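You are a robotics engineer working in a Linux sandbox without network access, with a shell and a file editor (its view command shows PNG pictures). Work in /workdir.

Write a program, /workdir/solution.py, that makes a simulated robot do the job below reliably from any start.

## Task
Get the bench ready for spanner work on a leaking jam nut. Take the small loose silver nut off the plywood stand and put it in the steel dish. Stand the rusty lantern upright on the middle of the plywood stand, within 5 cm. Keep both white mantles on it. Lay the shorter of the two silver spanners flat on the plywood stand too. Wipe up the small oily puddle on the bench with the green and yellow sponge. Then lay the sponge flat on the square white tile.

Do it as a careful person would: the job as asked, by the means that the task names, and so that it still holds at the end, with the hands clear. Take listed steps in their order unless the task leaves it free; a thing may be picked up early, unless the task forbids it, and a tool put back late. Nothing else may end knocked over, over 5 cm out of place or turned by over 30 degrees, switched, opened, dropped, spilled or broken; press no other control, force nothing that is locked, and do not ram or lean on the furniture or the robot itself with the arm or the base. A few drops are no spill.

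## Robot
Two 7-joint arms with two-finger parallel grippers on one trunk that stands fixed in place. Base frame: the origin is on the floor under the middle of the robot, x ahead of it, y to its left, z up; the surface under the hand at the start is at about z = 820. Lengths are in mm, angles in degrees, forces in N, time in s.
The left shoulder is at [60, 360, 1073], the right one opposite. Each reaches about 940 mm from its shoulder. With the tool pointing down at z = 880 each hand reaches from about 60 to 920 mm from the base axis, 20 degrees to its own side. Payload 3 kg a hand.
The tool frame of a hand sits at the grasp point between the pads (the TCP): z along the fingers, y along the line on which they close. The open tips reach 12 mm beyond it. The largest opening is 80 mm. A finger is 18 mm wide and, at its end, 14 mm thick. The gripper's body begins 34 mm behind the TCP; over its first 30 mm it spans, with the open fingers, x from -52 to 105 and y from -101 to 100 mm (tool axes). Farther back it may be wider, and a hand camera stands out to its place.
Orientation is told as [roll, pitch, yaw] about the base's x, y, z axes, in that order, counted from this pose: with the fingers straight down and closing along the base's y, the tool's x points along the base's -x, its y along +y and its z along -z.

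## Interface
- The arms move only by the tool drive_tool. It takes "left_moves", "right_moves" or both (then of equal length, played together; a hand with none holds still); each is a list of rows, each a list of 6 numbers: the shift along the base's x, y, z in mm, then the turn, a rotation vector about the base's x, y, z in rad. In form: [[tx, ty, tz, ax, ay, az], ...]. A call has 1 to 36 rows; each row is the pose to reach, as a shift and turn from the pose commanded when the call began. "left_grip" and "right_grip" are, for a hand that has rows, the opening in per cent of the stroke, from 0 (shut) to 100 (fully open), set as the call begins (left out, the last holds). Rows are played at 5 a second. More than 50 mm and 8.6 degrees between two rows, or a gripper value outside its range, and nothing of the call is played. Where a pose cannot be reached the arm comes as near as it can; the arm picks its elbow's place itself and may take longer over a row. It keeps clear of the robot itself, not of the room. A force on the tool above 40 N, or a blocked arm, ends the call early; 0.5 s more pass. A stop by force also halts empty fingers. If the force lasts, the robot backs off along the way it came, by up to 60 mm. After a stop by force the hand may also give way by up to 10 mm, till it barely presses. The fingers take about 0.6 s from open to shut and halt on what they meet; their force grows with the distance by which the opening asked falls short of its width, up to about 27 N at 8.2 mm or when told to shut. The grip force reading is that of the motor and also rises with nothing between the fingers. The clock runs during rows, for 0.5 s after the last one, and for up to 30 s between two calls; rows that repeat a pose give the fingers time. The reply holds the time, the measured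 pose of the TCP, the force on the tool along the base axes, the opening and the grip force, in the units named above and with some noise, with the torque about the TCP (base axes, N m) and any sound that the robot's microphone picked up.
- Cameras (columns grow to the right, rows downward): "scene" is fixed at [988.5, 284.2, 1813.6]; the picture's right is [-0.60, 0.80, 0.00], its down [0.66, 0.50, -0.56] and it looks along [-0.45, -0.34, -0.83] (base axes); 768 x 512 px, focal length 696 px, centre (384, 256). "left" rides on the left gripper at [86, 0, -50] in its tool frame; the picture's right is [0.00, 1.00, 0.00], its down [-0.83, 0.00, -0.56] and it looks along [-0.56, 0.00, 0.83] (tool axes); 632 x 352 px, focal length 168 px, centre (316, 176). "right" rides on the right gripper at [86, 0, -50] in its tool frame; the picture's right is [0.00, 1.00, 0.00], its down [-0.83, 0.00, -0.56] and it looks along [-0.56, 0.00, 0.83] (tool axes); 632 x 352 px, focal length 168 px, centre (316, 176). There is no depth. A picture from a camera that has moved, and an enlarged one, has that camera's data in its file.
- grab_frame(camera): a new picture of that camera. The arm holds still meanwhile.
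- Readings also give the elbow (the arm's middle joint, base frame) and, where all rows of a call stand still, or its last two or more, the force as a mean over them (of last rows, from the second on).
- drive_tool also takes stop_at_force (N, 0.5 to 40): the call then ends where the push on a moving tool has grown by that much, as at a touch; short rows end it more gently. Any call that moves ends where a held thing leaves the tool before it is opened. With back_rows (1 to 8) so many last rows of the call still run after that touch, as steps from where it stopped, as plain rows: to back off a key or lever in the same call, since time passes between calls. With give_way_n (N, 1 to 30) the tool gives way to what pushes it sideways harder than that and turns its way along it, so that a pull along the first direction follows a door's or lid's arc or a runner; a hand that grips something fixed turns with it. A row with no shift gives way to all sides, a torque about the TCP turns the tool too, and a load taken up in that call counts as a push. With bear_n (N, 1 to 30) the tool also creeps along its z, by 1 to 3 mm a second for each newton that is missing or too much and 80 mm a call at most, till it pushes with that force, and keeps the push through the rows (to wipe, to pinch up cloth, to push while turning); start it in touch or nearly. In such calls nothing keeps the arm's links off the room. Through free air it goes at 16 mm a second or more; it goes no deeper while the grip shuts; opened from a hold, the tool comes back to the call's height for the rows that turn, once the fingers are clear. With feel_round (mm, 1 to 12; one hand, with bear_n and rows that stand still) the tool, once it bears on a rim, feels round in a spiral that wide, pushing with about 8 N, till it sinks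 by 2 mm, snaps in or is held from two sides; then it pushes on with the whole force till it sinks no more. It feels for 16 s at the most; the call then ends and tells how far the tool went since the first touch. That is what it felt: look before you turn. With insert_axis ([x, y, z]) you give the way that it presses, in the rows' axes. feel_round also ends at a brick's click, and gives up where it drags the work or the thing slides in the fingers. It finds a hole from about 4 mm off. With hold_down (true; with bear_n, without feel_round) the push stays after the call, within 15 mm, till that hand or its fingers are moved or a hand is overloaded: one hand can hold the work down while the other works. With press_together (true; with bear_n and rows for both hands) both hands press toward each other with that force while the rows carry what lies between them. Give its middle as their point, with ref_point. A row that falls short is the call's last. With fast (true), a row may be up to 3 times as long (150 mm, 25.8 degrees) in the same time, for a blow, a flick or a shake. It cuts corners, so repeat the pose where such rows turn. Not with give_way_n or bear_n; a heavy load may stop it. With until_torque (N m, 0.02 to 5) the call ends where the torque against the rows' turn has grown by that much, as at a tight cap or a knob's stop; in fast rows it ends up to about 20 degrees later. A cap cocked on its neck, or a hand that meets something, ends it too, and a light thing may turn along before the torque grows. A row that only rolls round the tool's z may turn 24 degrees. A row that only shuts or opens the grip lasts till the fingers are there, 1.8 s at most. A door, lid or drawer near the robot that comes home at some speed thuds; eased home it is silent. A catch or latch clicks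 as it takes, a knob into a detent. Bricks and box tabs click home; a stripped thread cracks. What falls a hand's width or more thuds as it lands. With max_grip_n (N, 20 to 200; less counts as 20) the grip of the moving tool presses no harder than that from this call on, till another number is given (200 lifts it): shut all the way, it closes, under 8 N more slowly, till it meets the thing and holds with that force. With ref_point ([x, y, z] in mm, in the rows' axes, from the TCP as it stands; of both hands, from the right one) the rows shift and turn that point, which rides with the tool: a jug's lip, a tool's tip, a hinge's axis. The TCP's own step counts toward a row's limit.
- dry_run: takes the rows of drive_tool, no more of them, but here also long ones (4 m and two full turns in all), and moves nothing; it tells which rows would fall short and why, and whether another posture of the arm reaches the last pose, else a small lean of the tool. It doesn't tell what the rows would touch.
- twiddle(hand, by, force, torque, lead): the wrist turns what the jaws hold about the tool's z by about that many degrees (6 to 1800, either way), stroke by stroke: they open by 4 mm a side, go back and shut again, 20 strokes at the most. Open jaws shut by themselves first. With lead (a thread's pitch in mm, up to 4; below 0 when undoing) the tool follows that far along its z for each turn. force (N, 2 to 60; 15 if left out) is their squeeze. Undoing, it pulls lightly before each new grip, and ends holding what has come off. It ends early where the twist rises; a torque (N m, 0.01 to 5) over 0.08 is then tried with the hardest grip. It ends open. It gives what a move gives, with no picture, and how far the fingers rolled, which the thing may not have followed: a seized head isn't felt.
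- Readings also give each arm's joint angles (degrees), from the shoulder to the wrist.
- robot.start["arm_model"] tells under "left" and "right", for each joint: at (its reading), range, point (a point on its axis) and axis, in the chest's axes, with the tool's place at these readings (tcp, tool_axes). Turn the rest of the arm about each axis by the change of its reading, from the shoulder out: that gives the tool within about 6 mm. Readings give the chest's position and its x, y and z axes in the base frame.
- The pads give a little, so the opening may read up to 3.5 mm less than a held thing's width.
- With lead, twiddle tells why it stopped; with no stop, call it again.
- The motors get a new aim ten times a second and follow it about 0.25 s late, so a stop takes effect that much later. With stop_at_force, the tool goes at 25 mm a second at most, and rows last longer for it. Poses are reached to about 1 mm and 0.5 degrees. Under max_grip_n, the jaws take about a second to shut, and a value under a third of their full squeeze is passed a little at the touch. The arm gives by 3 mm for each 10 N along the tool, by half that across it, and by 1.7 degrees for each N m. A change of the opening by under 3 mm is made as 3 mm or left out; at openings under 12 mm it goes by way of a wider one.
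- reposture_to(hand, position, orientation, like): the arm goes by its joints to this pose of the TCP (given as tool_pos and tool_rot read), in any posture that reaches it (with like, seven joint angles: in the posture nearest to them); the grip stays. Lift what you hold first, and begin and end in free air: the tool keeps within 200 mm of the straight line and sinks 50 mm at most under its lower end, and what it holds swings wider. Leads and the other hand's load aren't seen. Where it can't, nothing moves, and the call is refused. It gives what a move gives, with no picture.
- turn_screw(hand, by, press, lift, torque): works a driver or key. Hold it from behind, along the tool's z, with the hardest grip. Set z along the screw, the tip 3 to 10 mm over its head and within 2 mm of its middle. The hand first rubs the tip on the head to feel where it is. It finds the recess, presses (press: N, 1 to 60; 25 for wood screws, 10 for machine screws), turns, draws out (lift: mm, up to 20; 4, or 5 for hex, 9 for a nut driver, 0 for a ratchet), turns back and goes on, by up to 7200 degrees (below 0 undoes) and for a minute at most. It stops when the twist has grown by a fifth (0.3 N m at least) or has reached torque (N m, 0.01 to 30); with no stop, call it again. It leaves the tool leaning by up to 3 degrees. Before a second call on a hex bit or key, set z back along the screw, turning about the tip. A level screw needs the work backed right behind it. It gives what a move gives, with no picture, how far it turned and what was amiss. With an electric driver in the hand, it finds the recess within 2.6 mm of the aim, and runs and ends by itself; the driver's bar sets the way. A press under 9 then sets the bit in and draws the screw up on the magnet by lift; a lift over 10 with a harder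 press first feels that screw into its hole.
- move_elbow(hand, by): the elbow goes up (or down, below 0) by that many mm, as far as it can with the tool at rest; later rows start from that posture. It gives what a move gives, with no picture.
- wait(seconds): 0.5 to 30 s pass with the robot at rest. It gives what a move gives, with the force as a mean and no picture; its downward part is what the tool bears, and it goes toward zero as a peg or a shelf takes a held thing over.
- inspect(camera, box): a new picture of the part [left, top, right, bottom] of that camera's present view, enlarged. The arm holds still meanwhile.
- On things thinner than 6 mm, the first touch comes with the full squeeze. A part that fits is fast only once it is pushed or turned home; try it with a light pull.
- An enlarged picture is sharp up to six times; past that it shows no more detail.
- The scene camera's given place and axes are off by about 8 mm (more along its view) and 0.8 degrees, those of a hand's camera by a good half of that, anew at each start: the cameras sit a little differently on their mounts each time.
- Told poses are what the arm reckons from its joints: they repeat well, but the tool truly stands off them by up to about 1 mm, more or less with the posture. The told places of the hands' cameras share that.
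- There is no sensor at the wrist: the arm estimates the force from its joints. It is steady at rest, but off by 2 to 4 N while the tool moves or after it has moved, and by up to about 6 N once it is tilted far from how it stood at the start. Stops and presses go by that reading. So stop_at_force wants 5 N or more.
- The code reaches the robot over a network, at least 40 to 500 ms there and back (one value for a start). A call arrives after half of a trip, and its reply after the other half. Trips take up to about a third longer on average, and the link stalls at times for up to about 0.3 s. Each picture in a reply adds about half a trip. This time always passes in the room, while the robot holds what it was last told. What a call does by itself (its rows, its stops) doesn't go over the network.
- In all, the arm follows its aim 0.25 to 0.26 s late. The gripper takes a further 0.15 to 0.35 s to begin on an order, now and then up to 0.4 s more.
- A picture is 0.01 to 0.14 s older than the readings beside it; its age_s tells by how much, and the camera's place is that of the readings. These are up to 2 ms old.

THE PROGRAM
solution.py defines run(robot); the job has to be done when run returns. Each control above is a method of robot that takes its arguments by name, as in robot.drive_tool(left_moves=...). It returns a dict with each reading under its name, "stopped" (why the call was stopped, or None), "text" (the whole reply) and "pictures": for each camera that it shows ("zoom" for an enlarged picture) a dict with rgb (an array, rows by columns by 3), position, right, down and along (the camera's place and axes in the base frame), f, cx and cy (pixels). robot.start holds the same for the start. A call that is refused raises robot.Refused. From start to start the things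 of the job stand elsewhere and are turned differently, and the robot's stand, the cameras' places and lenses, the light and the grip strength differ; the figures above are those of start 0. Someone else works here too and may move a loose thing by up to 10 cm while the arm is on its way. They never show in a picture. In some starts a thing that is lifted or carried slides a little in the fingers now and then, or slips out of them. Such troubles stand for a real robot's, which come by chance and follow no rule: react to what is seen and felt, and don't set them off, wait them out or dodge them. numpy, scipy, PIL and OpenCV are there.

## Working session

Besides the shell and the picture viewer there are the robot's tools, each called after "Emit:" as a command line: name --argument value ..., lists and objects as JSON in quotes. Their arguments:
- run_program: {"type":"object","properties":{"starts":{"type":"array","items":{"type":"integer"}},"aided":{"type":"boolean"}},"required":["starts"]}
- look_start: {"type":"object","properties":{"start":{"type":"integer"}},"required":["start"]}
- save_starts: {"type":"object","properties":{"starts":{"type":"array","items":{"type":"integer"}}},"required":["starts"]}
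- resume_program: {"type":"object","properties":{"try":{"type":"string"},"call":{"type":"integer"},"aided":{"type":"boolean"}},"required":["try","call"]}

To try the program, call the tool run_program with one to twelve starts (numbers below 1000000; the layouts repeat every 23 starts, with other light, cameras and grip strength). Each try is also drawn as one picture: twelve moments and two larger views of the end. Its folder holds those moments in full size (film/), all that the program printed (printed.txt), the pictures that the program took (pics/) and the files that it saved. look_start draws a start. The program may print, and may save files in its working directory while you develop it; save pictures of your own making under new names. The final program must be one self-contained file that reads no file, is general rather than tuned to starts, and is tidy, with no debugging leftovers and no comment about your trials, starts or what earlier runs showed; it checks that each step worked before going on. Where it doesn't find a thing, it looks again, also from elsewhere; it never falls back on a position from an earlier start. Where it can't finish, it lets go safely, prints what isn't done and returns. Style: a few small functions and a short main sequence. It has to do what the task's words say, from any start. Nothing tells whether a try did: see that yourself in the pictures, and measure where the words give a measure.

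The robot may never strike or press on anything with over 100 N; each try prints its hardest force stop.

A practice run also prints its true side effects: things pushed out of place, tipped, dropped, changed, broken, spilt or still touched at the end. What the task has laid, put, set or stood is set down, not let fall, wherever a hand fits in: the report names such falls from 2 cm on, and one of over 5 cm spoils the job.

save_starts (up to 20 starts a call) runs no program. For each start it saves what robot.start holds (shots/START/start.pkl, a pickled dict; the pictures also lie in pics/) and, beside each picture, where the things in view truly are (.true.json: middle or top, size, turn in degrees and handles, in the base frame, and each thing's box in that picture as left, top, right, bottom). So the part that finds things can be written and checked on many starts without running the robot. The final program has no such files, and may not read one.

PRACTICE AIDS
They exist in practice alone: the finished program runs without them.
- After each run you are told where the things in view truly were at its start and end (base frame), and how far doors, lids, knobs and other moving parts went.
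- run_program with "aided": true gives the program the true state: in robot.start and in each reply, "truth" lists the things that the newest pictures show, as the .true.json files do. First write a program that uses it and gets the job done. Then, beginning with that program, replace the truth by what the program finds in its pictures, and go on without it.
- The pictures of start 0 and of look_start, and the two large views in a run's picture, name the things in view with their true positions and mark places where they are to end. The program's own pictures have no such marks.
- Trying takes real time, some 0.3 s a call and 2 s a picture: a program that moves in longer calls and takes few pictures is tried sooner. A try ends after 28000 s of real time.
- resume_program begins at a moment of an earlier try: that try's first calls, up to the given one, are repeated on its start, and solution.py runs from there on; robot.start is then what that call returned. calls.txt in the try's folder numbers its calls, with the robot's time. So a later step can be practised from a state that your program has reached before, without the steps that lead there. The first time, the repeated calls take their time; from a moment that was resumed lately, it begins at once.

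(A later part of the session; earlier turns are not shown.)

```bash
cd /workdir && cat src/a_head.py && cat src/c_motion.py
```

```text
"""Get the bench ready for spanner work.

The nut goes into the dish, the lantern and the short spanner onto the plywood stand; the puddle
is wiped up and the sponge laid on the tile. Things are found by size and colour in top views
made from the hand cameras' pictures. Lengths are in mm, angles in degrees, in the base frame.
"""
from collections import namedtuple
from contextlib import suppress
from itertools import product

import cv2
import numpy as np
from scipy.ndimage import map_coordinates
from scipy.spatial.transform import Rotation

BENCH = 820.0
STAND = BENCH + 65.0
DISH_FLOOR = BENCH + 14.0
TILE_TOP = BENCH + 6.0
STAND_SIZE = (340.0, 260.0)
BACK_CLUTTER = BENCH + 220.0      # how high the things behind the stand reach
GRIP_BACK = 28.0                  # the spanner is held this far behind its middle
ROD_TOP = 334.0                   # the lantern's centre rod, above its foot
RING_TOP = 243.0                  # the flat ring of its cage, above its foot
UP = np.array([0.0, 0.0, 1.0])

# pos: the middle of a thing's foot; yaw: the way of its long side; size: length and width.
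Thing = namedtuple("Thing", "pos yaw size", defaults=(0.0, None))


class Setback(Exception):
    """A step went wrong in a way that another attempt may mend."""


def heading(yaw):
    return np.array([np.cos(np.radians(yaw)), np.sin(np.radians(yaw)), 0.0])


def bearing(vector):
    return np.degrees(np.arctan2(vector[1], vector[0]))


def nearest_turn(yaw, wish, period=180.0):
    """Of the angles yaw + k * period, the one nearest to wish."""
    return wish + (yaw - wish + period / 2) % period - period / 2


def apart(a, b):
    return float(np.hypot(*(a[:2] - b[:2])))


def outside(box, points):
    """How far points lie outside a thing's rectangle in plan (below 0: inside)."""
    axes = np.array([heading(box.yaw), heading(box.yaw + 90)])
    return (np.abs((points - box.pos) @ axes.T) - np.array(box.size) / 2).max(-1)


# How each thing is seen: its finder, the height of what the finder looks for, and the half width
# of a close look. How it is held: the opening to reach for it, the one to hold it, and the
# openings that the fingers read when they really hold it.
Kind = namedtuple("Kind", "see height half reach hold widths", defaults=(None, 0, None))
KINDS = {
    "stand": Kind(see_stand, 0, 260),
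    "dish": Kind(see_dish, 30, 110),
    "tile": Kind(see_tile, 0, 100),
    "puddle": Kind(see_puddle, 0, 100),
    "nut": Kind(see_nut, 5, 60, reach=40, widths=(7, 23)),
    "spanner": Kind(see_spanner, 3, 100, reach=32, widths=(4.5, 14)),
    "lantern": Kind(see_lantern, RING_TOP, 100, reach=60, widths=(2.5, 9)),
    "sponge": Kind(see_sponge, 32, 90, reach=80, hold=40, widths=(36, 64)),
}


# ---------------------------------------------------------------- moving

DOWN = np.diag([-1.0, 1.0, -1.0])
HOVER = 140.0                     # how far the hand stands back from a thing to look at it

# Points on the outside of the right hand and wrist, and on what it may carry (tool axes).
HAND = np.array([*product((-31, 31), (-101, -50, 0, 50, 101), (-34, -70, -100)),
                 *product((-52,), (-35, 0, 35), (-34, -70)),
                 *product((70, 105), (-30, 0, 30), (-36,)), *product((120,), (-30, 30), (-70,)),
                 *product((-45, 45), (-45, 45), (-150, -210, -270)), (-65, -65, -190),
                 *product((0,), (-40, 0, 40), (-10,))], float)
LOAD = np.array([*product((-85, 85), (0,), (15,)), *product((-45, 0, 45), (-50, 0, 50), (25,))])


def pose_at(point, yaw, lean=0.0):
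    """A pose: the grasp point, the way the hand faces, and how far the fingers lean that way."""
    return np.array([*point, yaw, lean], float)


def tool_axes(poses):
    return Rotation.from_euler("ZY", poses[..., 3:] * [1, -1], degrees=True).as_matrix() @ DOWN


def backed(pose, distance):
    return pose - np.r_[distance * tool_axes(pose)[:, 2], 0, 0]


def raised(pose, height):
    return pose + np.r_[height * UP, 0, 0]


class Arm:
    """One arm with its gripper and its camera."""

    def __init__(self, robot, side):
        self.robot, self.side = robot, side
        self.mirror = np.array([1, 1 if side == "right" else -1, 1])
        self.shoulder = np.array([60.0, -360.0, 1073.0]) * self.mirror
        self.pose, self.held, self.taken_at, self.swung = np.zeros(5), None, None, False
        self.views = list(VIEWS[side])
        self.read(robot.start)
        pic = robot.start["pictures"][side]
        self.offset, self.grey = calibrate(pic, self.pose[:3], self.axes)
        self.lens = {key: pic[key] for key in ("f", "cx", "cy")}
        self.corner = pic["rgb"].shape[1::-1]
        self.mount = {key: pic[key] @ self.axes for key in ("right", "down", "along")}
        self.mount["position"] = (pic["position"] - self.pose[:3]) @ self.axes + self.offset

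    def read(self, reply):
        self.opening = reply[f"{self.side}_opening"]
        self.squeeze = reply[f"{self.side}_grip_force"]
        self.joints = np.array(reply[f"{self.side}_joint angles"])
        self.elbow = np.array(reply[f"{self.side}_elbow"])
        turn = Rotation.from_euler("xyz", reply[f"{self.side}_tool_rot"], degrees=True)
        self.axes = turn.as_matrix() @ DOWN
        yaw = nearest_turn(bearing(self.axes[:, 1]) - 90, self.pose[3], 360)
        lean = np.degrees(np.arcsin(self.axes[:, 2] @ heading(yaw)))
        self.pose = pose_at(reply[f"{self.side}_tool_pos"], yaw, lean)

    def facing(self, point):
        return bearing(point[:3] - self.shoulder)

    def reaches(self, pose, hover=HOVER):
        """Whether the arm spans a pose and its hover; the wrist is 207 behind and 88 aside."""
        along, ray = tool_axes(pose)[:, 2], pose[:3] - self.shoulder
        ahead = np.abs(ray @ along - 207 - np.array([0, hover])).max()
        return np.hypot(ahead, np.linalg.norm(np.cross(ray, along)) - 88) < 706

    def look(self, centre, half):
        """An enlarged picture of the level square around a point."""
        camera = {key: self.axes @ vector for key, vector in self.mount.items()}
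        camera["position"] += self.pose[:3]
        square = centre + half * np.array(list(product((-1, 1), (-1, 1), (0,))))
        pixels = np.array(project({**camera, **self.lens}, square))
        low = np.clip(pixels.min(1), 0, np.subtract(self.corner, 60))
        high = np.clip(pixels.max(1), low + 30, self.corner)
        pic = self.robot.inspect(camera=self.side, box=[int(p) for p in (*low, *high)])
        pic = pic["pictures"]["zoom"]
        return dict(pic, position=pic["position"] + self.axes @ self.offset, grey=self.grey,
                    axes=self.axes, opening=self.opening)

    def drive(self, rows, **options):
        reply = self.robot.drive_tool(**{f"{self.side}_moves": rows}, **options)
        self.read(reply)
        return reply["stopped"]

    def play(self, poses, **options):
        """Drive through poses; returns why the arm stopped early, if it did."""
        for first in range(0, len(poses), 36):
            part = poses[first:first + 36]
            turns = Rotation.from_matrix(tool_axes(part) @ self.axes.T).as_rotvec()
            stopped = self.drive(np.hstack([part[:, :3] - self.pose[:3], turns]).tolist(), **options)
            if stopped:
                return stopped
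        return None

    def move(self, goal, step=45.0, **options):
        """Go straight to a pose, gently at both ends, in rows of at most step mm."""
        way = goal - self.pose
        count = max(np.linalg.norm(way[:3]) / step, np.linalg.norm(way[3:]) / 7) * np.pi / 2
        shares = (1 - np.cos(np.linspace(0, np.pi, int(count) + 2)[1:])) / 2
        stopped = self.play(self.pose + shares[:, None] * way, **options)
        if stopped or np.linalg.norm((goal - self.pose)[:3]) > 12:
            raise Setback(stopped or f"the {self.side} hand fell short of its aim")

    def feel(self, goal):
        """Creep to a pose, slowest at the end; returns whether a touch ended the move."""
        length = np.linalg.norm((goal - self.pose)[:3]) + 1e-6
        to_go = np.r_[np.arange(0, 12, 1.2), np.arange(12, length, 3.0)]
        shares = to_go[to_go < length][::-1] / length
        return bool(self.play(goal + shares[:, None] * (self.pose - goal), stop_at_force=6))

    def lower(self, pose, slack):
        """Come straight down till something bears, which must be less than slack above pose."""
        for _ in range(4):
            before = self.pose[2]
            if not self.feel(raised(pose, -5)) or not pose[2] + 3 < self.pose[2] < before - 3:
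                break
        if self.pose[2] > pose[2] + slack:
            raise Setback("something is in the way under the hand")

    def set_opening(self, width):
        if abs(width - self.opening) > 1:
            self.drive([[0.0] * 6], **{f"{self.side}_grip": float(width) * 100 / 80})

    def holds(self):
        """Whether the fingers are still kept apart by the thing they took."""
        least, most = KINDS[self.held].widths if self.held else (0, 0)
        return least < self.opening < most and self.squeeze > 2.5

    def grasp(self, name):
        self.held, self.taken_at = name, self.pose
        self.set_opening(KINDS[name].hold)
        if not self.holds():
            raise Setback(f"the fingers missed the {name}")

    def release(self, retreat):
        self.set_opening(KINDS[self.held].reach)
        self.held = None
        self.move(backed(self.pose, retreat), step=25)

    def swing_elbow(self, inward):
        """Swing the left elbow some 50 degrees inward, or back, with the hand at rest."""
        if inward != self.swung:
            change = np.array([45, 20, -70, 0, 57, 13, -25]) * (1 if inward else -1)
            angles = Rotation.from_matrix(self.axes @ DOWN).as_euler("xyz", degrees=True)
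            self.read(self.robot.reposture_to(
                hand=self.side, position=self.pose[:3].tolist(), orientation=angles.tolist(),
                like=(self.joints + change).tolist()))
            self.swung = inward


REST = {"left": pose_at([330, 420, 1300], -10, 12), "right": pose_at([400, -330, 1300], 0)}

# Where to look from, and the middle and half width of what is searched from there.
VIEWS = {
    "left": [(REST["left"], (540, 200), 360),
             (pose_at([430, 160, 1360], -10, 10), (620, 150), 400)],
    "right": [(pose_at([400, -150, 1330], 0), (450, -130), 450),
              (pose_at([520, -110, 1290], 0, 15), (760, -100), 440),
              (pose_at([420, -330, 1230], 25, 5), (560, -200), 460),
              (pose_at([380, 20, 1300], -15, 5), (560, -50), 460)],
}


class Workcell:
    """Both arms, and where the things were last seen."""

    def __init__(self, robot):
        self.left, self.right = Arm(robot, "left"), Arm(robot, "right")
        self.known = {}
        self.spill, self.wiped, self.mantles = None, False, 2

    def clearance(self, arm, poses, points=HAND, ignore=None):
        """The least gap between the hand in these poses and the bench or what stands on it."""
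        points = poses[:, None, :3] + (points * arm.mirror) @ tool_axes(poses).transpose(0, 2, 1)
        height = points[..., 2]
        gaps = [height - BENCH]
        for name, radius, top in (("lantern", 88, 260), ("lantern", 25, ROD_TOP), ("dish", 75, 42)):
            if name in self.known and name != ignore:
                foot = self.known[name].pos
                aside = np.linalg.norm((points - foot)[..., :2], axis=-1) - radius
                gaps.append(np.maximum(aside, height - foot[2] - top))
        if "stand" in self.known:
            stand = self.known["stand"]
            behind = stand._replace(pos=stand.pos + (stand.size[1] + 55) * heading(depthwise(stand)))
            gaps.append(np.maximum(outside(stand, points), height - STAND))
            gaps.append(np.maximum(outside(behind, points), height - BACK_CLUTTER))
        return np.min(gaps)

    def choose(self, arm, poses, ignore=None, hover=HOVER, ample=15):
        """The first pose in reach that leaves the hand ample room, else the one with the most."""
        room = [min(ample, self.clearance(arm, np.linspace(pose, raised(pose, 60), 3), HAND, ignore))
                if arm.reaches(pose, hover) else -np.inf for pose in poses]
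        if max(room, default=0) < 2:
            raise Setback("no pose in reach leaves the hand room")
        return poses[int(np.argmax(np.round(room)))]

    def route(self, arm, goal):
        """The shortest clear way to a pose: straight, or by one point in between."""
        def room(*stops):
            poses = np.vstack([np.linspace(a, b, 16) for a, b in zip(stops, stops[1:])])
            return self.clearance(arm, poses, np.vstack([HAND, LOAD]))

        needed = min(30, room(arm.pose, arm.pose) - 2, room(goal, goal) - 2)
        vias = [pose_at(point, *(arm.pose + share * (goal - arm.pose))[3:]) for point, share in
                product(product(range(360, 780, 80), range(-340, 420, 80), range(980, 1360, 70)),
                        (0.5, 0, 1))]
        vias.sort(key=lambda via: sum(np.linalg.norm((via - end)[:3]) for end in (arm.pose, goal)))
        for way in [[goal]] + [[via, goal] for via in vias]:
            if (way[0] is goal or arm.reaches(way[0], 0)) and room(arm.pose, *way) >= needed:
                return way
        raise Setback(f"the {arm.side} hand has no clear way")

    def travel(self, arm, goal):
        """Take a hand to a pose in free air, with the other one out of its way."""
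        other = self.left if arm is self.right else self.right
        for mover, aim in ((other, REST[other.side]), (arm, goal)):
            if np.abs(aim - mover.pose).max() > 3:
                for pose in self.route(mover, aim):
                    mover.move(pose, step=35 if mover.held else 48)

    def see(self, arm, name, centre, half):
        thing = KINDS[name].see(arm.look(centre + KINDS[name].height * UP, half), centre, half)
        if thing:
            self.known[name] = thing
        return thing

    def find(self, arm, name):
        """Search for a thing from one viewpoint after the other, the present one first."""
        for pose, centre, half in sorted(arm.views, key=lambda view: apart(view[0], arm.pose) > 10):
            self.travel(arm, pose)
            regions = [(np.array([*centre, BENCH]), half)]
            if name == "nut":
                # Too small to make out in a wide picture: the stand first, then piece by piece.
                pieces = product((-0.25 * half, 0.25 * half), (-0.6 * half, 0, 0.6 * half), (0,))
                regions = [(self.known["stand"].pos, 210)] + [
                    (regions[0][0] + piece, 0.4 * half) for piece in pieces]
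            for region in regions:
                if self.see(arm, name, *region):
                    return self.known[name]
        raise Setback(f"the {name} is nowhere to be seen")

    def approach(self, arm, name, plan, hover=HOVER):
        """Hover by a thing until a close look finds it where expected; returns the pose to go to.

        plan(arm, thing) lists the poses that would do, the better ones first.
        """
        settled = False
        for _ in range(5):
            thing = self.known.get(name) or self.find(arm, name)
            pose = self.choose(arm, plan(arm, thing), name, hover)
            self.travel(arm, backed(pose, hover))
            if settled:
                return pose
            seen = (self.see(arm, name, thing.pos, KINDS[name].half)
                    or self.see(arm, name, thing.pos, KINDS[name].half + 120))
            settled = bool(seen) and apart(seen.pos, thing.pos) < 15
            if not seen:
                arm.views.append(arm.views.pop(0))
                self.find(arm, name)
        raise Setback(f"the {name} can't be made out from close by")

    def take(self, arm, name, pose):
        """Pick up a thing from the hover above it."""
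        aside = abs((self.known[name].pos - pose[:3]) @ heading(pose[3] + 90))
        arm.set_opening(min(80, KINDS[name].reach + 2 * aside))
        arm.move(raised(pose, 40), step=25)
        if name == "sponge":
            if arm.feel(pose) and arm.feel(pose):
                raise Setback("the fingers do not get down beside the sponge")
        else:
            arm.lower(pose, slack=4)
            arm.move(raised(arm.pose, 1.5))
        arm.grasp(name)
        arm.move(raised(arm.pose, 60), step=15)
        if not arm.holds():
            raise Setback(f"the {name} slipped out")

    def put(self, arm, pose):
        """Set the held thing down at a pose and draw the hand back."""
        self.travel(arm, raised(pose, 45))
        arm.lower(pose, slack=15)
        arm.release(retreat=HOVER)

    def let_go(self):
        """After a setback: set down what is held where it came from, and get the hands clear."""
        for arm in (self.left, self.right):
            if arm.holds():
                with suppress(Setback):
                    arm.move(pose_at([*arm.pose[:2], max(arm.pose[2], arm.taken_at[2] + 45)],
                                     *arm.pose[3:]), step=15)
                    self.put(arm, arm.taken_at)
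            if arm.held:
                arm.release(retreat=110)
            elif arm.pose[2] < 980:
                arm.move(backed(arm.pose, 100), step=25)
            arm.swing_elbow(inward=False)
```

```bash
cd /workdir && cat src/d_steps.py && cat src/z_dev.py && cat build.py lg.py lk.py off.py edit.py
```

```text
# ---------------------------------------------------------------- the job

def depthwise(stand):
    """The way across the stand's short side, away from the robot."""
    return nearest_turn(stand.yaw + 90, 0)


def on_stand(stand, further, leftward):
    return stand.pos + further * heading(depthwise(stand)) + leftward * heading(depthwise(stand) + 90)


def along(arm, thing, height, asides, lean=0, back=0, period=180):
    """Poses that face along a thing, the most central and comfortable first."""
    facing = arm.facing(thing.pos)
    yaws = nearest_turn(thing.yaw, facing, period) + period * np.arange(-3, 4)
    yaws = sorted((yaw for yaw in yaws if -125 < yaw - facing < 190), key=lambda y: abs(y - facing))
    return [pose_at(thing.pos + height * UP - back * heading(yaw) + aside * heading(yaw + 90),
                    yaw, lean) for aside in asides for yaw in yaws]


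def nut_grasps(arm, nut):
    return [backed(pose_at(nut.pos + 6 * UP, arm.facing(nut.pos) + turn, lean), 7)
            for lean in (0, 10, 20) for turn in (0, -20, 20, -40, 40, -70, 70)]


def over_dish(arm, dish):
    return [pose_at([*dish.pos[:2], DISH_FLOOR + 14], arm.facing(dish.pos) + turn)
            for turn in (0, 40, -40)]


def bring_nut_nearer(cell):
    """The left hand moves the nut into the right one's reach, its forearm beside the lantern."""
    arm = cell.left
    pose = cell.approach(arm, "nut", nut_grasps)
    arm.swing_elbow(inward=True)
    cell.take(arm, "nut", pose)
    spot = on_stand(cell.known["stand"], -50, -40)
    cell.put(arm, pose_at([*spot[:2], arm.taken_at[2]], arm.facing(spot), pose[4]))
    cell.known["nut"] = Thing(spot)
    arm.swing_elbow(inward=False)


def put_nut_in_dish(cell):
    arm = cell.right
    if not any(map(arm.reaches, nut_grasps(arm, cell.find(arm, "nut")))):
        bring_nut_nearer(cell)
    cell.take(arm, "nut", cell.approach(arm, "nut", nut_grasps))
    cell.put(arm, cell.approach(arm, "dish", over_dish))


def nut_is_in_dish(cell):
    """The dish's floor is smooth, so any fine dark detail on it is the nut."""
    floor = cell.approach(cell.right, "dish", over_dish)[:3]
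    view = TopView(cell.right.look(floor, 70), floor, 70, DISH_FLOOR + 5)
    return ((view.lighter(6) < -0.25) & (view.radius < 55)).sum() * view.mm ** 2 > 30


def lantern_spot(cell):
    """Just off the stand's very middle, which leaves the other hand room for the spanner."""
    return on_stand(cell.known["stand"], 13, 21)


def rod_grasps(cell):
    """Slanting at the top of the lantern's centre rod, well above the mantles."""
    return lambda arm, lantern: [
        pose_at(lantern.pos + (ROD_TOP - 34) * UP, arm.facing(cell.known["stand"].pos), 40)]


def stand_lantern(cell):
    arm = cell.left
    pose = cell.approach(arm, "lantern", rod_grasps(cell), 110)
    arm.set_opening(KINDS["lantern"].reach)
    arm.move(pose, step=15)
    arm.grasp("lantern")
    lantern = Thing(lantern_spot(cell))
    goal = rod_grasps(cell)(arm, lantern)[0]
    arm.move(raised(pose, goal[2] + 30 - pose[2]), step=10)
    arm.move(raised(goal, 30), step=16)
    cell.known["lantern"] = lantern
    arm.lower(goal, slack=25)
    arm.release(retreat=110)


def lantern_is_on_stand(cell):
    cell.approach(cell.left, "lantern", rod_grasps(cell), 110)
    lantern = cell.known["lantern"]
    cell.mantles = count_mantles(cell.left.look(lantern.pos + 200 * UP, 70), lantern)
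    return lantern.pos[2] == STAND and apart(lantern.pos, lantern_spot(cell)) < 10


def spanner_grasps(arm, spanner):
    return along(arm, spanner, 13, (0, 10, -10, 20, -20, 30, -30), back=GRIP_BACK)


def spanner_rests(cell, middle, yaw, margin):
    """Whether a spanner lying so is that far inside the stand's edge and off the lantern."""
    length = middle + np.linspace(-66, 66, 7)[:, None] * heading(yaw)
    return (outside(cell.known["stand"], length).max() < -margin
            and min(apart(point, cell.known["lantern"].pos) for point in length) > 75 + margin)


def lay_spanner(cell):
    arm, stand = cell.right, cell.known["stand"]
    cell.find(arm, "spanner")
    cell.take(arm, "spanner", cell.approach(arm, "spanner", spanner_grasps))
    spots = [on_stand(stand, *offset) for offset in product(range(-70, 0, 4), range(-130, -90, 4))]
    poses = [pose_at(spot + 14 * UP - GRIP_BACK * heading(yaw), yaw)
             for spot in spots for yaw in depthwise(stand) + np.arange(10, 50, 4)
             if spanner_rests(cell, spot, yaw, 21)]
    cell.put(arm, cell.choose(arm, poses, ample=24))
    cell.known["spanner"] = Thing(arm.pose[:3] * [1, 1, 0] + STAND * UP
                                  + GRIP_BACK * heading(arm.pose[3]), arm.pose[3])


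def spanner_is_on_stand(cell):
    arm, spanner = cell.right, cell.known.get("spanner")
    spanner = spanner and cell.see(arm, "spanner", spanner.pos, 110) or cell.find(arm, "spanner")
    return spanner.pos[2] == STAND and spanner_rests(cell, spanner.pos, spanner.yaw, 4)


def sponge_grasps(lean):
    return lambda arm, sponge: along(arm, sponge, 22, (0, 6, -6), lean)


def over_tile(lean):
    """Square with the tile if there is room for that, else at any angle."""
    return lambda arm, tile: (along(arm, tile, 22, (0, 10, -10), lean, period=90)
                              + along(arm, tile, 22, (0, 10, -10), lean, period=22.5))


def take_sponge(cell):
    """Pick up the sponge, with the fingers leaning as much as reaching the tile will need."""
    arm = cell.right
    if arm.holds():
        return
    tile = cell.known.get("tile") or cell.find(arm, "tile")
    lean = next((lean for lean in (0, 8) if arm.reaches(over_tile(lean)(arm, tile)[0], 220)), 16)
    cell.find(arm, "sponge")
    cell.take(arm, "sponge", cell.approach(arm, "sponge", sponge_grasps(lean)))


def over_puddle(cell, puddle, lean=0):
    return pose_at(puddle.pos + 21 * UP, depthwise(cell.known["stand"]), lean)


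def wipe_puddle(cell):
    arm = cell.right
    if not cell.spill:
        cell.find(arm, "puddle")
    take_sponge(cell)
    if not cell.spill:
        cell.approach(arm, "puddle", lambda arm, puddle: [over_puddle(cell, puddle)], 230)
        cell.spill = cell.known["puddle"]
    middle = over_puddle(cell, cell.spill, arm.taken_at[4])
    sweep = (cell.spill.size[0] / 2 + 32) * heading(middle[3] + 90)
    ends = [middle + np.r_[lane * heading(middle[3]) + side * sweep, 0, 0]
            for lane in (-10, 0, 10) for side in (-1, 1)]
    if cell.clearance(arm, np.array(ends)) < 5:
        raise Setback("there is no room to wipe")
    cell.travel(arm, raised(ends[0], 45))
    arm.lower(ends[0], slack=15)
    for end in ends[1:] + ends[:1]:
        arm.move(raised(end, arm.pose[2] - end[2]), step=16, bear_n=6)
    arm.move(raised(arm.pose, 70), step=20)
    cell.wiped = True


def puddle_is_gone(cell):
    if not cell.wiped:
        return False
    cell.travel(cell.right, backed(over_puddle(cell, cell.spill), 230))
    rest = cell.see(cell.right, "puddle", cell.spill.pos, 80)
    return rest is None or outside(cell.spill, rest.pos) > 15


def lay_sponge(cell):
    arm = cell.right
    take_sponge(cell)
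    cell.put(arm, cell.approach(arm, "tile", over_tile(arm.taken_at[4]), 220))


def sponge_is_on_tile(cell):
    """The sponge lies flat in the middle of the tile, whose white shows on both sides of it."""
    arm, tile = cell.right, cell.known["tile"]
    pic = arm.look(tile.pos, 110)
    sponge = see_sponge(pic, tile.pos, 110)
    view = TopView(pic, tile.pos, 110, TILE_TOP)
    shows = white(view)[outside(tile, view.points) < 0].mean()
    return bool(sponge) and apart(sponge.pos, tile.pos) < 20 and shows > 0.08


STEPS = [("put the nut in the dish", put_nut_in_dish, nut_is_in_dish),
         ("stand the lantern on the plywood stand", stand_lantern, lantern_is_on_stand),
         ("lay the short spanner on the plywood stand", lay_spanner, spanner_is_on_stand),
         ("wipe up the puddle", wipe_puddle, puddle_is_gone),
         ("lay the sponge on the tile", lay_sponge, sponge_is_on_tile)]


def survey(cell):
    """Get both hands up and find what they have to keep clear of."""
    for arm in (cell.left, cell.right):
        arm.move(raised(arm.pose, 40))
    cell.find(cell.left, "lantern")
    cell.find(cell.right, "dish")
    cell.find(cell.right, "stand")


def accomplish(cell, step, check):
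    """Try a step until its check passes; returns whether it did."""
    for _ in range(5):
        for action in (step, check):
            try:
                if action(cell):
                    return True
            except (Setback, cell.left.robot.Refused) as trouble:
                print("Setback:", trouble)
                with suppress(Setback, cell.left.robot.Refused):
                    cell.let_go()
    return False


def run(robot):
    cell = Workcell(robot)
    to_do = list(STEPS)
    if accomplish(cell, survey, lambda cell: "stand" in cell.known):
        while to_do and accomplish(cell, *to_do[0][1:]):
            to_do.pop(0)
    with suppress(Setback, robot.Refused):
        cell.let_go()
        cell.travel(cell.right, REST["right"])
    undone = [step[0] for step in to_do] + ["keep both mantles on the lantern"] * (cell.mantles < 2)
    print("Not done: " + "; ".join(undone) if undone else "The job is done.")


# ---------------------------------------------------------------- dev logging
import time as _t, traceback as _tb, pickle as _pk
SCORES = []
_LOG = open("log.txt", "w"); _CLK = [0.0]; _PICS = []
def _log(*a): print("%6.1f" % _CLK[0], *a, file=_LOG, flush=True)
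def _f(p): return "[" + " ".join("%.1f" % x for x in p) + "]"
_read = Arm.read
def _read2(self, reply):
    _read(self, reply); _CLK[0] = reply.get("clock", _CLK[0]); self.reply = reply
Arm.read = _read2
_drive = Arm.drive
def _drive2(self, rows, **o):
    s = _drive(self, rows, **o); r = self.reply
    _log(self.side[0], "n%d" % len(rows), o or "", _f(self.pose), "op %.1f gf %.1f" % (self.opening, r[self.side + "_grip_force"]), "F", _f(r[self.side + "_force"]), "el", _f(self.elbow), (s or "")[:150], {k: v for k, v in r.items() if "sound" in k or "hear" in k or "micro" in k} or "")
    return s
Arm.drive = _drive2
_look = Arm.look
def _look2(self, c, h):
    p = _look(self, c, h); _PICS.append((p, c, h)); _log("  look", len(_PICS) - 1, self.side, _f(c), h); return p
Arm.look = _look2
def _wrap(name):
    fn = globals()[name]
    def w(*a):
        n = len(SCORES); t = _t.time(); r = fn(*a)
        _log("  ", name, (_f(r.pos) + " yaw %.1f %s" % (r.yaw, _f(r.size or []))) if isinstance(r, Thing) else r, np.round(SCORES[n:n + 8], 2), "%.1fs" % (_t.time() - t)); return r
    globals()[name] = w; return w
for _k in KINDS: KINDS[_k] = KINDS[_k]._replace(see=_wrap("see_" + _k))
_wrap("count_mantles")
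STEPS[:] = [(a, _wrap(b.__name__), _wrap(c.__name__)) for a, b, c in STEPS]
_choose = Workcell.choose
def _choose2(self, arm, poses, ignore=None, *k, **kk):
    p = _choose(self, arm, poses, ignore, *k, **kk); _log("  choose", len(poses), _f(p), "room %.0f" % self.clearance(arm, np.linspace(p, raised(p, 60), 3), HAND, ignore)); return p
Workcell.choose = _choose2
_init = Setback.__init__
def _init2(self, *a): _init(self, *a); _log("SETBACK", *a)
Setback.__init__ = _init2
_run = run
def run(robot):
    try: _run(robot)
    finally: _pk.dump(_PICS, open("looks.pkl", "wb"))
import sys,re
src=''.join(open(f'src/{n}.py').read() for n in ('a_head','b_vision','c_motion','d_steps'))
if 'final' in sys.argv: src=re.sub(r' *SCORES\.append\(.*\)\n','',src)
else: src+=open('src/z_dev.py').read()
open('solution.py','w').write(src); compile(src,'solution.py','exec'); print(src.count('\n'),'lines')
import sys,re
# lg.py run from to : compact log
f,a,b=sys.argv[1],float(sys.argv[2]),float(sys.argv[3])
import glob
f=sorted(glob.glob(f'runs/*_start{f}'))[-1] if '_' not in f else 'runs/'+f
for l in open(f+'/log.txt'):
    try: t=float(l.split()[0])
    except: continue
    if a<=t<=b:
        l=re.sub(r"stopped in row (\d+) \(\w+ hand\): the force on the tool changed.*",r"TOUCH \1",l.rstrip()); l=re.sub(r"; the commanded.*","",l)
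        if 'el' not in sys.argv: l=re.sub(r"el \[[^\]]*\]","",l)
        print(re.sub(' +',' ',l).replace("'stop_at_force'","saf")[:170])
import pickle,glob,re
def rd(s): return sorted(glob.glob(f'runs/*_start{s}'))[-1] if '_' not in str(s) else 'runs/'+s
def looks(s): return pickle.load(open(rd(s)+'/looks.pkl','rb'))
def which(s,pat):
    "indices of looks whose next log line matches pat"
    L=open(rd(s)+'/log.txt').read().split('\n'); out=[]; cur=None
    for l in L:
        m=re.search(r'look (\d+)',l)
        if m: cur=int(m.group(1))
        elif cur is not None and re.search(pat,l) and cur not in [o[0] for o in out]: out.append((cur,l))
    return out
import re,pickle,numpy as np
SCORES=[]
exec(''.join(open(f'src/{n}.py').read() for n in ('a_head','b_vision','c_motion','d_steps')))
class Rb: start=pickle.load(open('shots/0/start.pkl','rb'))
def mk(): return Workcell(Rb)
def sub(f,*pairs):
    f='/workdir/src/'+f+'.py'; s=open(f).read()
    for a,b in pairs:
        assert s.count(a)==1,(a,s.count(a)); s=s.replace(a,b)
    open(f,'w').write(s)
```

```bash
cd /workdir && cat src/b_vision.py; ls runs
```

```text
# ---------------------------------------------------------------- seeing

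def project(pic, points):
    """Picture columns and rows of points; far outside the picture for points behind the lens."""
    ray = points - pic["position"]
    scale = pic["f"] / np.maximum(ray @ pic["along"], 1e-3)
    return pic["cx"] + scale * (ray @ pic["right"]), pic["cy"] + scale * (ray @ pic["down"])


def calibrate(pic, tcp, axes):
    """A hand camera's offset from its told place (tool axes) and its colour for neutral grey.

    Both come from the open fingers, where the black pads meet the grey metal.
    """
    colours = np.log(cv2.GaussianBlur(pic["rgb"].astype(np.float32), (0, 0), 0.8) + 4)
    run = np.linspace(0.08, 0.92, 10)
    seam = np.array([[9, 48.7, 10 - 15 * t] for t in run] + [[9 - 18 * t, 48.7, -5] for t in run])

    def sample(channel, outward, offsets):
        points = np.array([(seam + [0, outward, 0]) * [1, side, 1] for side in (-1, 1)])
        u, v = project(pic, tcp + (points - offsets[:, None, None]) @ axes.T)
        return map_coordinates(colours[..., channel], [v - 0.5, u - 0.5], order=1)

    offset = np.zeros(3)
    for span, step in ((19.5, 1.5), (1.5, 0.25)):
        trials = offset + np.array(list(product(np.arange(-span, span + 0.01, step), repeat=3)))
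        contrast = (sample(1, 1, trials) - sample(1, -1, trials)).sum(1)
        offset = trials[np.sqrt(contrast.clip(0)).mean(1).argmax()]
    grey = np.array([np.median(sample(channel, 2.8, offset[None])) for channel in range(3)])
    return offset, grey - grey[1]


class TopView:
    """A picture redrawn as the level plane at height z would look from straight above."""

    def __init__(self, pic, centre, half, z):
        self.mm = float(np.clip(half / 180, 0.4, 2.0))
        steps = np.arange(-half, half, self.mm)
        self.points = np.stack(
            np.meshgrid(centre[0] + steps, centre[1] + steps, [z], indexing="ij"), -1)[:, :, 0]
        u, v = project(pic, self.points)
        rows, columns = pic["rgb"].shape[:2]
        self.seen = (u > 1) & (u < columns - 1) & (v > 1) & (v < rows - 1)
        self.seen &= ~self.behind_hand(pic)
        self.radius = np.hypot(*np.meshgrid(steps, steps))
        rgb = cv2.remap(cv2.GaussianBlur(pic["rgb"].astype(np.float32), (0, 0), 0.6),
                        np.float32(u.clip(0, columns) - 0.5), np.float32(v.clip(0, rows) - 0.5),
                        cv2.INTER_LINEAR, borderMode=cv2.BORDER_REPLICATE)
        colour = np.float32(np.log(rgb + 4) - pic["grey"])
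        self.light = colour[..., 1].copy()
        self.red, self.blue = colour[..., 0] - self.light, colour[..., 2] - self.light

    def behind_hand(self, pic):
        x, y, z = np.moveaxis((self.points - pic["position"]) @ pic["axes"], -1, 0)
        between_fingers = (-x * (pic["opening"] / 2 - 3) > 100 * np.abs(y)) & (z > -0.45 * x)
        return (z < -0.95 * x) & ~between_fingers

    def morph(self, mask, operation, size):
        width = 2 * int(size / self.mm / 2) + 1
        disc = cv2.getStructuringElement(cv2.MORPH_ELLIPSE, (width, width))
        return cv2.morphologyEx(np.uint8(mask & self.seen), operation, disc) > 0

    def lighter(self, size):
        """By how much each point is lighter than the ground within about size of it."""
        shrink = max(1, int(size / self.mm / 15))
        coarse = np.uint8(self.light[::shrink, ::shrink].clip(0, 6) * 42)
        ground = cv2.medianBlur(coarse, 2 * int(size / self.mm / shrink) + 1) / np.float32(42)
        return self.light - cv2.resize(ground, self.light.shape[::-1])

    def patches(self, mask):
        """The connected patches of a mask as rectangles, the largest first."""
        count, labels, stats, _ = cv2.connectedComponentsWithStats(np.uint8(mask & self.seen))
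        for label in 1 + np.argsort(-stats[1:count, cv2.CC_STAT_AREA]):
            yield enclose(self.points[labels == label])


def enclose(points):
    centre, size, yaw = cv2.minAreaRect(np.float32(points[:, :2]))
    return Thing(np.array([*centre, points[0, 2]]), yaw if size[0] >= size[1] else yaw + 90,
                 (max(size), min(size)))


def correlate(image, kernel):
    return cv2.filter2D(np.float32(image), -1, np.float32(kernel), borderType=cv2.BORDER_CONSTANT)


def best_place(points, score):
    """The top of a score map and the middle of the points that come near it."""
    near = points[score >= score.max() - 0.01]
    peak = points[np.unravel_index(score.argmax(), score.shape)]
    return float(score.max()), near[np.linalg.norm(near - peak, axis=-1) < 12].mean(0)


def fit_box(view, mask, size, foot, least):
    """The rectangle of that size which the mask fills and stops around, if it scores enough."""
    reach = int((np.hypot(*size) / 2 + 14) / view.mm)

    def trial(part, yaw):
        mm = view.mm * part[0].step
        steps = np.arange(-(reach // part[0].step), reach // part[0].step + 1) * mm
        grid = np.stack(np.meshgrid(steps, steps, [0], indexing="ij"), -1)[:, :, 0]
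        gap = outside(Thing(np.zeros(3), yaw, size), grid)
        body, rim = (0.5 - gap / mm).clip(0, 1), (gap > 2) & (gap < 12)
        ends = rim & (np.abs(grid @ heading(yaw + 90)) < size[1] / 2)
        kernel = body / body.sum() - 0.8 * rim / rim.sum() - 0.5 * ends / ends.sum()
        filled = np.where(view.seen, mask, 0.4)[part]
        return (*best_place(view.points[part], correlate(filled, kernel)), yaw)

    coarse = (slice(0, None, max(1, int(min(size[1] / 4, 6) / view.mm))),) * 2
    _, place, yaw = max((trial(coarse, yaw) for yaw in range(0, 180, 6)), key=lambda t: t[0])
    cell = ((place - view.points[0, 0])[:2] / view.mm).astype(int)
    fine = tuple(slice(max(0, i - reach - 10), i + reach + 10, 1) for i in cell)
    score, place, yaw = max((trial(fine, yaw + turn) for turn in range(-4, 5)), key=lambda t: t[0])
    SCORES.append(score)
    return Thing(np.array([*place[:2], foot]), yaw, size) if score > least else None


def fit_circles(pic, centre, half, foot, circles, least):
    """The upright round thing whose edges follow these (radius, height) circles, if any does."""
    score = 0
    for radius, height in circles:
        view = TopView(pic, centre, half, foot + height)
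        blur = max(view.mm, 0.5) / view.mm
        layers = cv2.GaussianBlur(np.dstack([view.light, 1.5 * (view.red - view.blue)]),
                                  (0, 0), 0.7 * blur)
        slope = np.gradient(layers, axis=0) + 1j * np.gradient(layers, axis=1)
        edge = view.seen * (slope ** 2).sum(-1) / ((np.abs(slope) ** 2).sum(-1) + 0.03 ** 2)
        steps = np.arange(-int(radius / view.mm) - 5, int(radius / view.mm) + 6)
        spoke = steps[:, None] + 1j * steps
        ring = np.exp(-0.5 * ((np.abs(spoke) - radius / view.mm) / blur) ** 2)
        ring = ring / ring.sum() * np.exp(2j * np.angle(spoke)) / len(circles)
        score = score + correlate(edge.real, ring.real) + correlate(edge.imag, ring.imag)
    score, place = best_place(view.points, score)
    SCORES.append(score)
    return Thing(np.array([*place[:2], foot])) if score > least else None


def wood(view):
    return (view.red > 0.15) & (view.blue < -0.14) & (view.blue > -0.42) & view.seen


def silver(view, foot):
    """Bare metal: grey within the plywood's outline, or light and grey on the dark bench."""
    grey = view.red - view.blue < 0.28
    if foot == BENCH:
        return grey & (view.lighter(30) > 0.3)
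    outlines, _ = cv2.findContours(np.uint8(view.morph(wood(view), cv2.MORPH_OPEN, 8)),
                                   cv2.RETR_EXTERNAL, cv2.CHAIN_APPROX_SIMPLE)
    board = np.zeros(grey.shape, np.uint8)
    if outlines:
        cv2.fillConvexPoly(board, cv2.convexHull(max(outlines, key=cv2.contourArea)), 1)
    return grey & view.morph(board > 0, cv2.MORPH_ERODE, 5)


def green(view):
    return (view.red < -0.2) & (view.red < view.blue + 0.1)


def white(view):
    return (np.abs(view.red) < 0.1) & (view.blue > -0.13) & (view.lighter(150) > 0.6)


def see_stand(pic, centre, half):
    view = TopView(pic, centre, half, STAND)
    mask = wood(view)
    if mask.any():
        mask &= view.light > np.median(view.light[mask]) - 0.3
    return fit_box(view, view.morph(mask, cv2.MORPH_CLOSE, 20), STAND_SIZE, STAND, 0.9)


def see_nut(pic, centre, half):
    for foot in (STAND, BENCH):
        view = TopView(pic, centre, half, foot + 5)
        for patch in view.patches(view.morph(silver(view, foot), cv2.MORPH_CLOSE, 8)):
            if patch.size[0] < 40 and patch.size[1] > 9:
                nut = fit_circles(pic, patch.pos, 25, foot, [(9.2, 1), (7.9, 10)], 0.33)
                if nut:
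                    return nut
    return None


def see_dish(pic, centre, half):
    return fit_circles(pic, centre, half, BENCH, [(74.5, 42), (62.5, 14)], 0.52)


def see_lantern(pic, centre, half):
    for foot in (BENCH, STAND):
        lantern = fit_circles(pic, centre, half, foot, [(57.5, RING_TOP), (71.5, RING_TOP)], 0.48)
        if lantern:
            return lantern
    return None


def count_mantles(pic, lantern):
    view = TopView(pic, lantern.pos, 60, lantern.pos[2] + RING_TOP - 40)
    inside = view.radius < 42
    mask = inside & (view.red - view.blue < 0.08)
    mask &= view.light > np.percentile(view.light[inside], 90) - 0.7
    mask = view.morph(view.morph(mask, cv2.MORPH_CLOSE, 2), cv2.MORPH_OPEN, 9)
    return sum(patch.size[0] > 20 for patch in view.patches(mask))


def see_spanner(pic, centre, half):
    for foot in (BENCH, STAND):
        view = TopView(pic, centre, half, foot + 3)
        # Counting green in makes a steel tube on a green handle too long to pass.
        mask = view.morph(silver(view, foot) | green(view), cv2.MORPH_CLOSE, 6)
        spanner = fit_box(view, mask, (130, 8), foot, 0.68)
        if spanner:
            return spanner
    return None


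def see_sponge(pic, centre, half):
    view = TopView(pic, centre, half, BENCH + 32)
    yellow = (view.red > 0) & (view.blue < -0.6)
    return (fit_box(view, green(view) & (view.blue < -0.24), (90, 60), BENCH, 0.7)
            or fit_box(view, yellow, (90, 60), BENCH, 0.7))


def see_tile(pic, centre, half):
    view = TopView(pic, centre, half, TILE_TOP)
    return fit_box(view, white(view), (90, 90), TILE_TOP, 0.76)


def see_puddle(pic, centre, half):
    view = TopView(pic, centre, half, BENCH)
    red, blue = (cv2.GaussianBlur(c, (0, 0), 1.5 / view.mm) for c in (view.red, view.blue))
    oil = (blue < -0.17) & (blue > -0.5) & (red > -0.04) & (red < 0.11)
    oil &= np.abs(view.lighter(80) + 0.15) < 0.3
    return next(view.patches(view.morph(oil, cv2.MORPH_OPEN, 14)), None)


003_start15
004_start15
005_start13
006_start46
006_start47
006_start48
006_start49
007_start100
008_start103
008_start112
008_start117
008_start123
009_start200
009_start201
009_start202
009_start203
009_start204
009_start205
009_start206
009_start207
```

```bash
cd /workdir && grep -n "SETBACK\|stand_lantern\|put_nut\|nut_is" runs/009_start201/log.txt | head -20; python lg.py 201 40 130 | head -70
```

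```text
35:  45.5    put_nut_in_dish None [0.43 0.47 0.71] 68.9s
42:  46.3    nut_is_in_dish True [0.71] 5.2s
56:  71.3 SETBACK something is in the way under the hand
61:  78.3 SETBACK something is in the way under the hand
76:  92.2 SETBACK the lantern is nowhere to be seen
89: 104.6 SETBACK the lantern is nowhere to be seen
102: 114.0 SETBACK the lantern is nowhere to be seen
115: 126.5 SETBACK the lantern is nowhere to be seen
128: 135.8 SETBACK the lantern is nowhere to be seen
141: 148.1 SETBACK the lantern is nowhere to be seen
154: 157.8 SETBACK the lantern is nowhere to be seen
167: 170.0 SETBACK the lantern is nowhere to be seen
180: 179.3 SETBACK the lantern is nowhere to be seen
 40.8 r n23 {saf: 6} [454.0 -491.2 852.2 -18.3 0.1] op 14.8 gf 22.1 F [0.1 -1.6 2.1] TOUCH 19
 42.0 r n8 {saf: 6} [455.2 -491.5 852.0 -18.3 0.1] op 14.8 gf 22.1 F [-0.9 -1.4 2.6] TOUCH 3
 43.1 r n1 {'right_grip': 50.0} [455.2 -491.5 852.0 -18.3 0.1] op 39.8 gf 0.0 F [-0.6 -1.8 2.6] 
 45.5 r n9 [454.8 -490.8 991.7 -18.4 -0.2] op 39.8 gf 0.2 F [-0.8 -0.5 0.4] 
 45.5 put_nut_in_dish None [0.43 0.47 0.71] 68.9s
 45.5 choose 3 [454.7 -491.7 848.0 -18.5 0.0] room 38
 46.3 r n1 [454.5 -492.3 988.6 -18.3 0.1] op 39.8 gf 0.1 F [-0.5 -0.3 1.2] 
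 46.3 look 6 right [454.7 -491.7 850.0] 110
 46.3 see_dish [454.4 -491.7 820.0] yaw 0.0 [] [0.71] 0.2s
 46.3 choose 3 [454.4 -491.7 848.0 -18.5 0.0] room 38
 46.3 look 7 right [454.4 -491.7 848.0] 70
 46.3 nut_is_in_dish True [0.71] 5.2s
 46.3 choose 1 [452.0 198.0 1120.0 -30.8 40.0] room 195
 49.8 r n12 [400.0 -330.2 1299.3 -0.4 0.1] op 39.8 gf 0.0 F [-0.1 -1.9 -1.1] 
 52.0 l n8 [391.1 234.4 1204.6 -30.8 39.9] op 80.0 gf 0.0 F [-1.0 -1.8 -1.1] 
 52.0 look 8 left [452.0 198.0 1063.0] 100
 52.0 see_lantern [450.3 199.4 820.0] yaw 0.0 [] [0.75] 0.2s
 52.0 choose 1 [450.3 199.4 1120.0 -30.8 40.0] room 195
 53.5 l n1 {'left_grip': 75.0} [391.2 234.3 1204.7 -30.8 40.0] op 60.0 gf 0.1 F [-0.9 -1.8 -1.4] 
 56.5 l n12 [450.4 199.2 1119.7 -30.8 39.9] op 60.0 gf 0.0 F [-1.1 -0.7 0.8] 
 57.9 l n1 {'left_grip': 0.0} [450.5 199.6 1119.7 -30.9 40.0] op 4.8 gf 21.5 F [0.5 -0.2 0.7] 
 61.4 l n15 [449.7 199.6 1214.7 -30.8 39.9] op 4.8 gf 21.7 F [-0.8 -0.5 -7.5] 
 68.6 l n33 [710.3 0.3 1214.9 -30.8 40.1] op 4.8 gf 21.8 F [0.0 -0.8 -8.8] 
 70.0 l n18 {saf: 6} [710.5 0.5 1210.9 -30.9 40.0] op 4.8 gf 21.6 F [-0.9 -2.4 -6.4] TOUCH 4
 71.3 l n17 {saf: 6} [709.8 0.7 1211.1 -30.9 40.1] op 4.8 gf 22.1 F [0.3 -0.6 -5.1] TOUCH 3
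 71.3 SETBACK something is in the way under the hand
 72.1 l n1 [710.3 0.5 1210.8 -30.9 40.0] op 4.8 gf 21.8 F [-0.2 -0.4 -6.9] 
 73.6 l n3 [679.9 -19.1 1259.8 -30.8 40.0] op 4.8 gf 21.7 F [-0.9 -0.6 -8.5] 
 77.2 l n15 [448.6 199.6 1172.7 -30.9 40.5] op 4.8 gf 22.4 F [-4.4 0.5 6.5] 
 78.3 l n26 {saf: 6} [448.4 199.9 1174.2 -30.9 39.9] op 4.8 gf 21.5 F [-1.8 -1.0 -0.9] TOUCH 3
 78.3 SETBACK something is in the way under the hand
 80.7 l n1 {'left_grip': 75.0} [448.9 199.1 1174.6 -31.0 39.7] op 60.2 gf 0.0 F [-0.8 -1.0 0.0] 
 82.7 l n7 [389.7 234.7 1256.8 -30.9 39.6] op 60.2 gf 0.0 F [-1.6 -1.1 -0.9] 
 82.7 choose 1 [709.7 1.2 1185.0 -30.8 40.0] room 151
 85.5 l n11 [649.3 37.4 1268.4 -30.8 40.0] op 60.2 gf 0.0 F [-1.4 -1.2 -0.5] 
 85.5 look 9 left [709.7 1.2 1128.0] 100
 85.5 see_lantern None [0.15 0.14] 0.4s
 85.5 look 10 left [709.7 1.2 1128.0] 220
 85.5 see_lantern None [0.18 0.19] 0.4s
 89.0 l n9 [429.9 160.0 1360.3 -10.1 10.4] op 60.2 gf 0.1 F [-0.1 -1.0 0.0] 
 89.0 look 11 left [620.0 150.0 1063.0] 400
 89.0 see_lantern None [0.35 0.43] 0.5s
 92.2 l n10 [329.8 420.2 1300.1 -10.0 11.5] op 60.2 gf 0.1 F [-0.3 -1.0 0.6] 
 92.2 look 12 left [540.0 200.0 1063.0] 360
 92.2 see_lantern None [0.4 0.31] 0.3s
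 92.2 SETBACK the lantern is nowhere to be seen
 92.2 choose 1 [709.7 1.2 1185.0 -30.8 40.0] room 151
 96.7 l n17 [649.0 37.4 1269.7 -30.4 40.1] op 60.2 gf 0.0 F [-1.1 -0.8 -1.2] 
 96.7 look 13 left [709.7 1.2 1128.0] 100
 96.7 see_lantern None [0.15 0.14] 0.5s
 96.7 look 14 left [709.7 1.2 1128.0] 220
 96.7 see_lantern None [0.19 0.18] 0.3s
 101.6 l n17 [330.2 420.0 1300.1 -10.4 12.4] op 60.2 gf 0.0 F [0.6 -2.3 0.3] 
 101.6 look 15 left [540.0 200.0 1063.0] 360
 101.6 see_lantern None [0.38 0.31] 0.3s
 104.6 l n10 [429.5 159.3 1360.0 -9.8 10.0] op 60.2 gf 0.1 F [0.5 -0.7 -0.3] 
 104.6 look 16 left [620.0 150.0 1063.0] 400
 104.6 see_lantern None [0.36 0.43] 0.3s
 104.6 SETBACK the lantern is nowhere to be seen
 104.6 choose 1 [709.7 1.2 1185.0 -30.8 40.0] room 151
 107.5 l n9 [649.8 37.7 1269.0 -31.0 39.7] op 60.2 gf 0.0 F [-2.0 0.0 0.0] 
 107.5 look 17 left [709.7 1.2 1128.0] 100
 107.5 see_lantern None [0.16 0.13] 0.4s
 107.5 look 18 left [709.7 1.2 1128.0] 220
 107.5 see_lantern None [0.18 0.19] 0.3s
 110.8 l n9 [429.3 160.8 1360.7 -9.6 10.4] op 60.2 gf 0.0 F [0.4 -1.9 1.6] 
 110.8 look 19 left [620.0 150.0 1063.0] 400
 110.8 see_lantern None [0.36 0.43] 0.5s
 114.0 l n10 [329.9 419.6 1299.6 -10.2 11.6] op 60.2 gf 0.0 F [-0.8 -1.5 0.5] 
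 114.0 look 20 left [540.0 200.0 1063.0] 360
```

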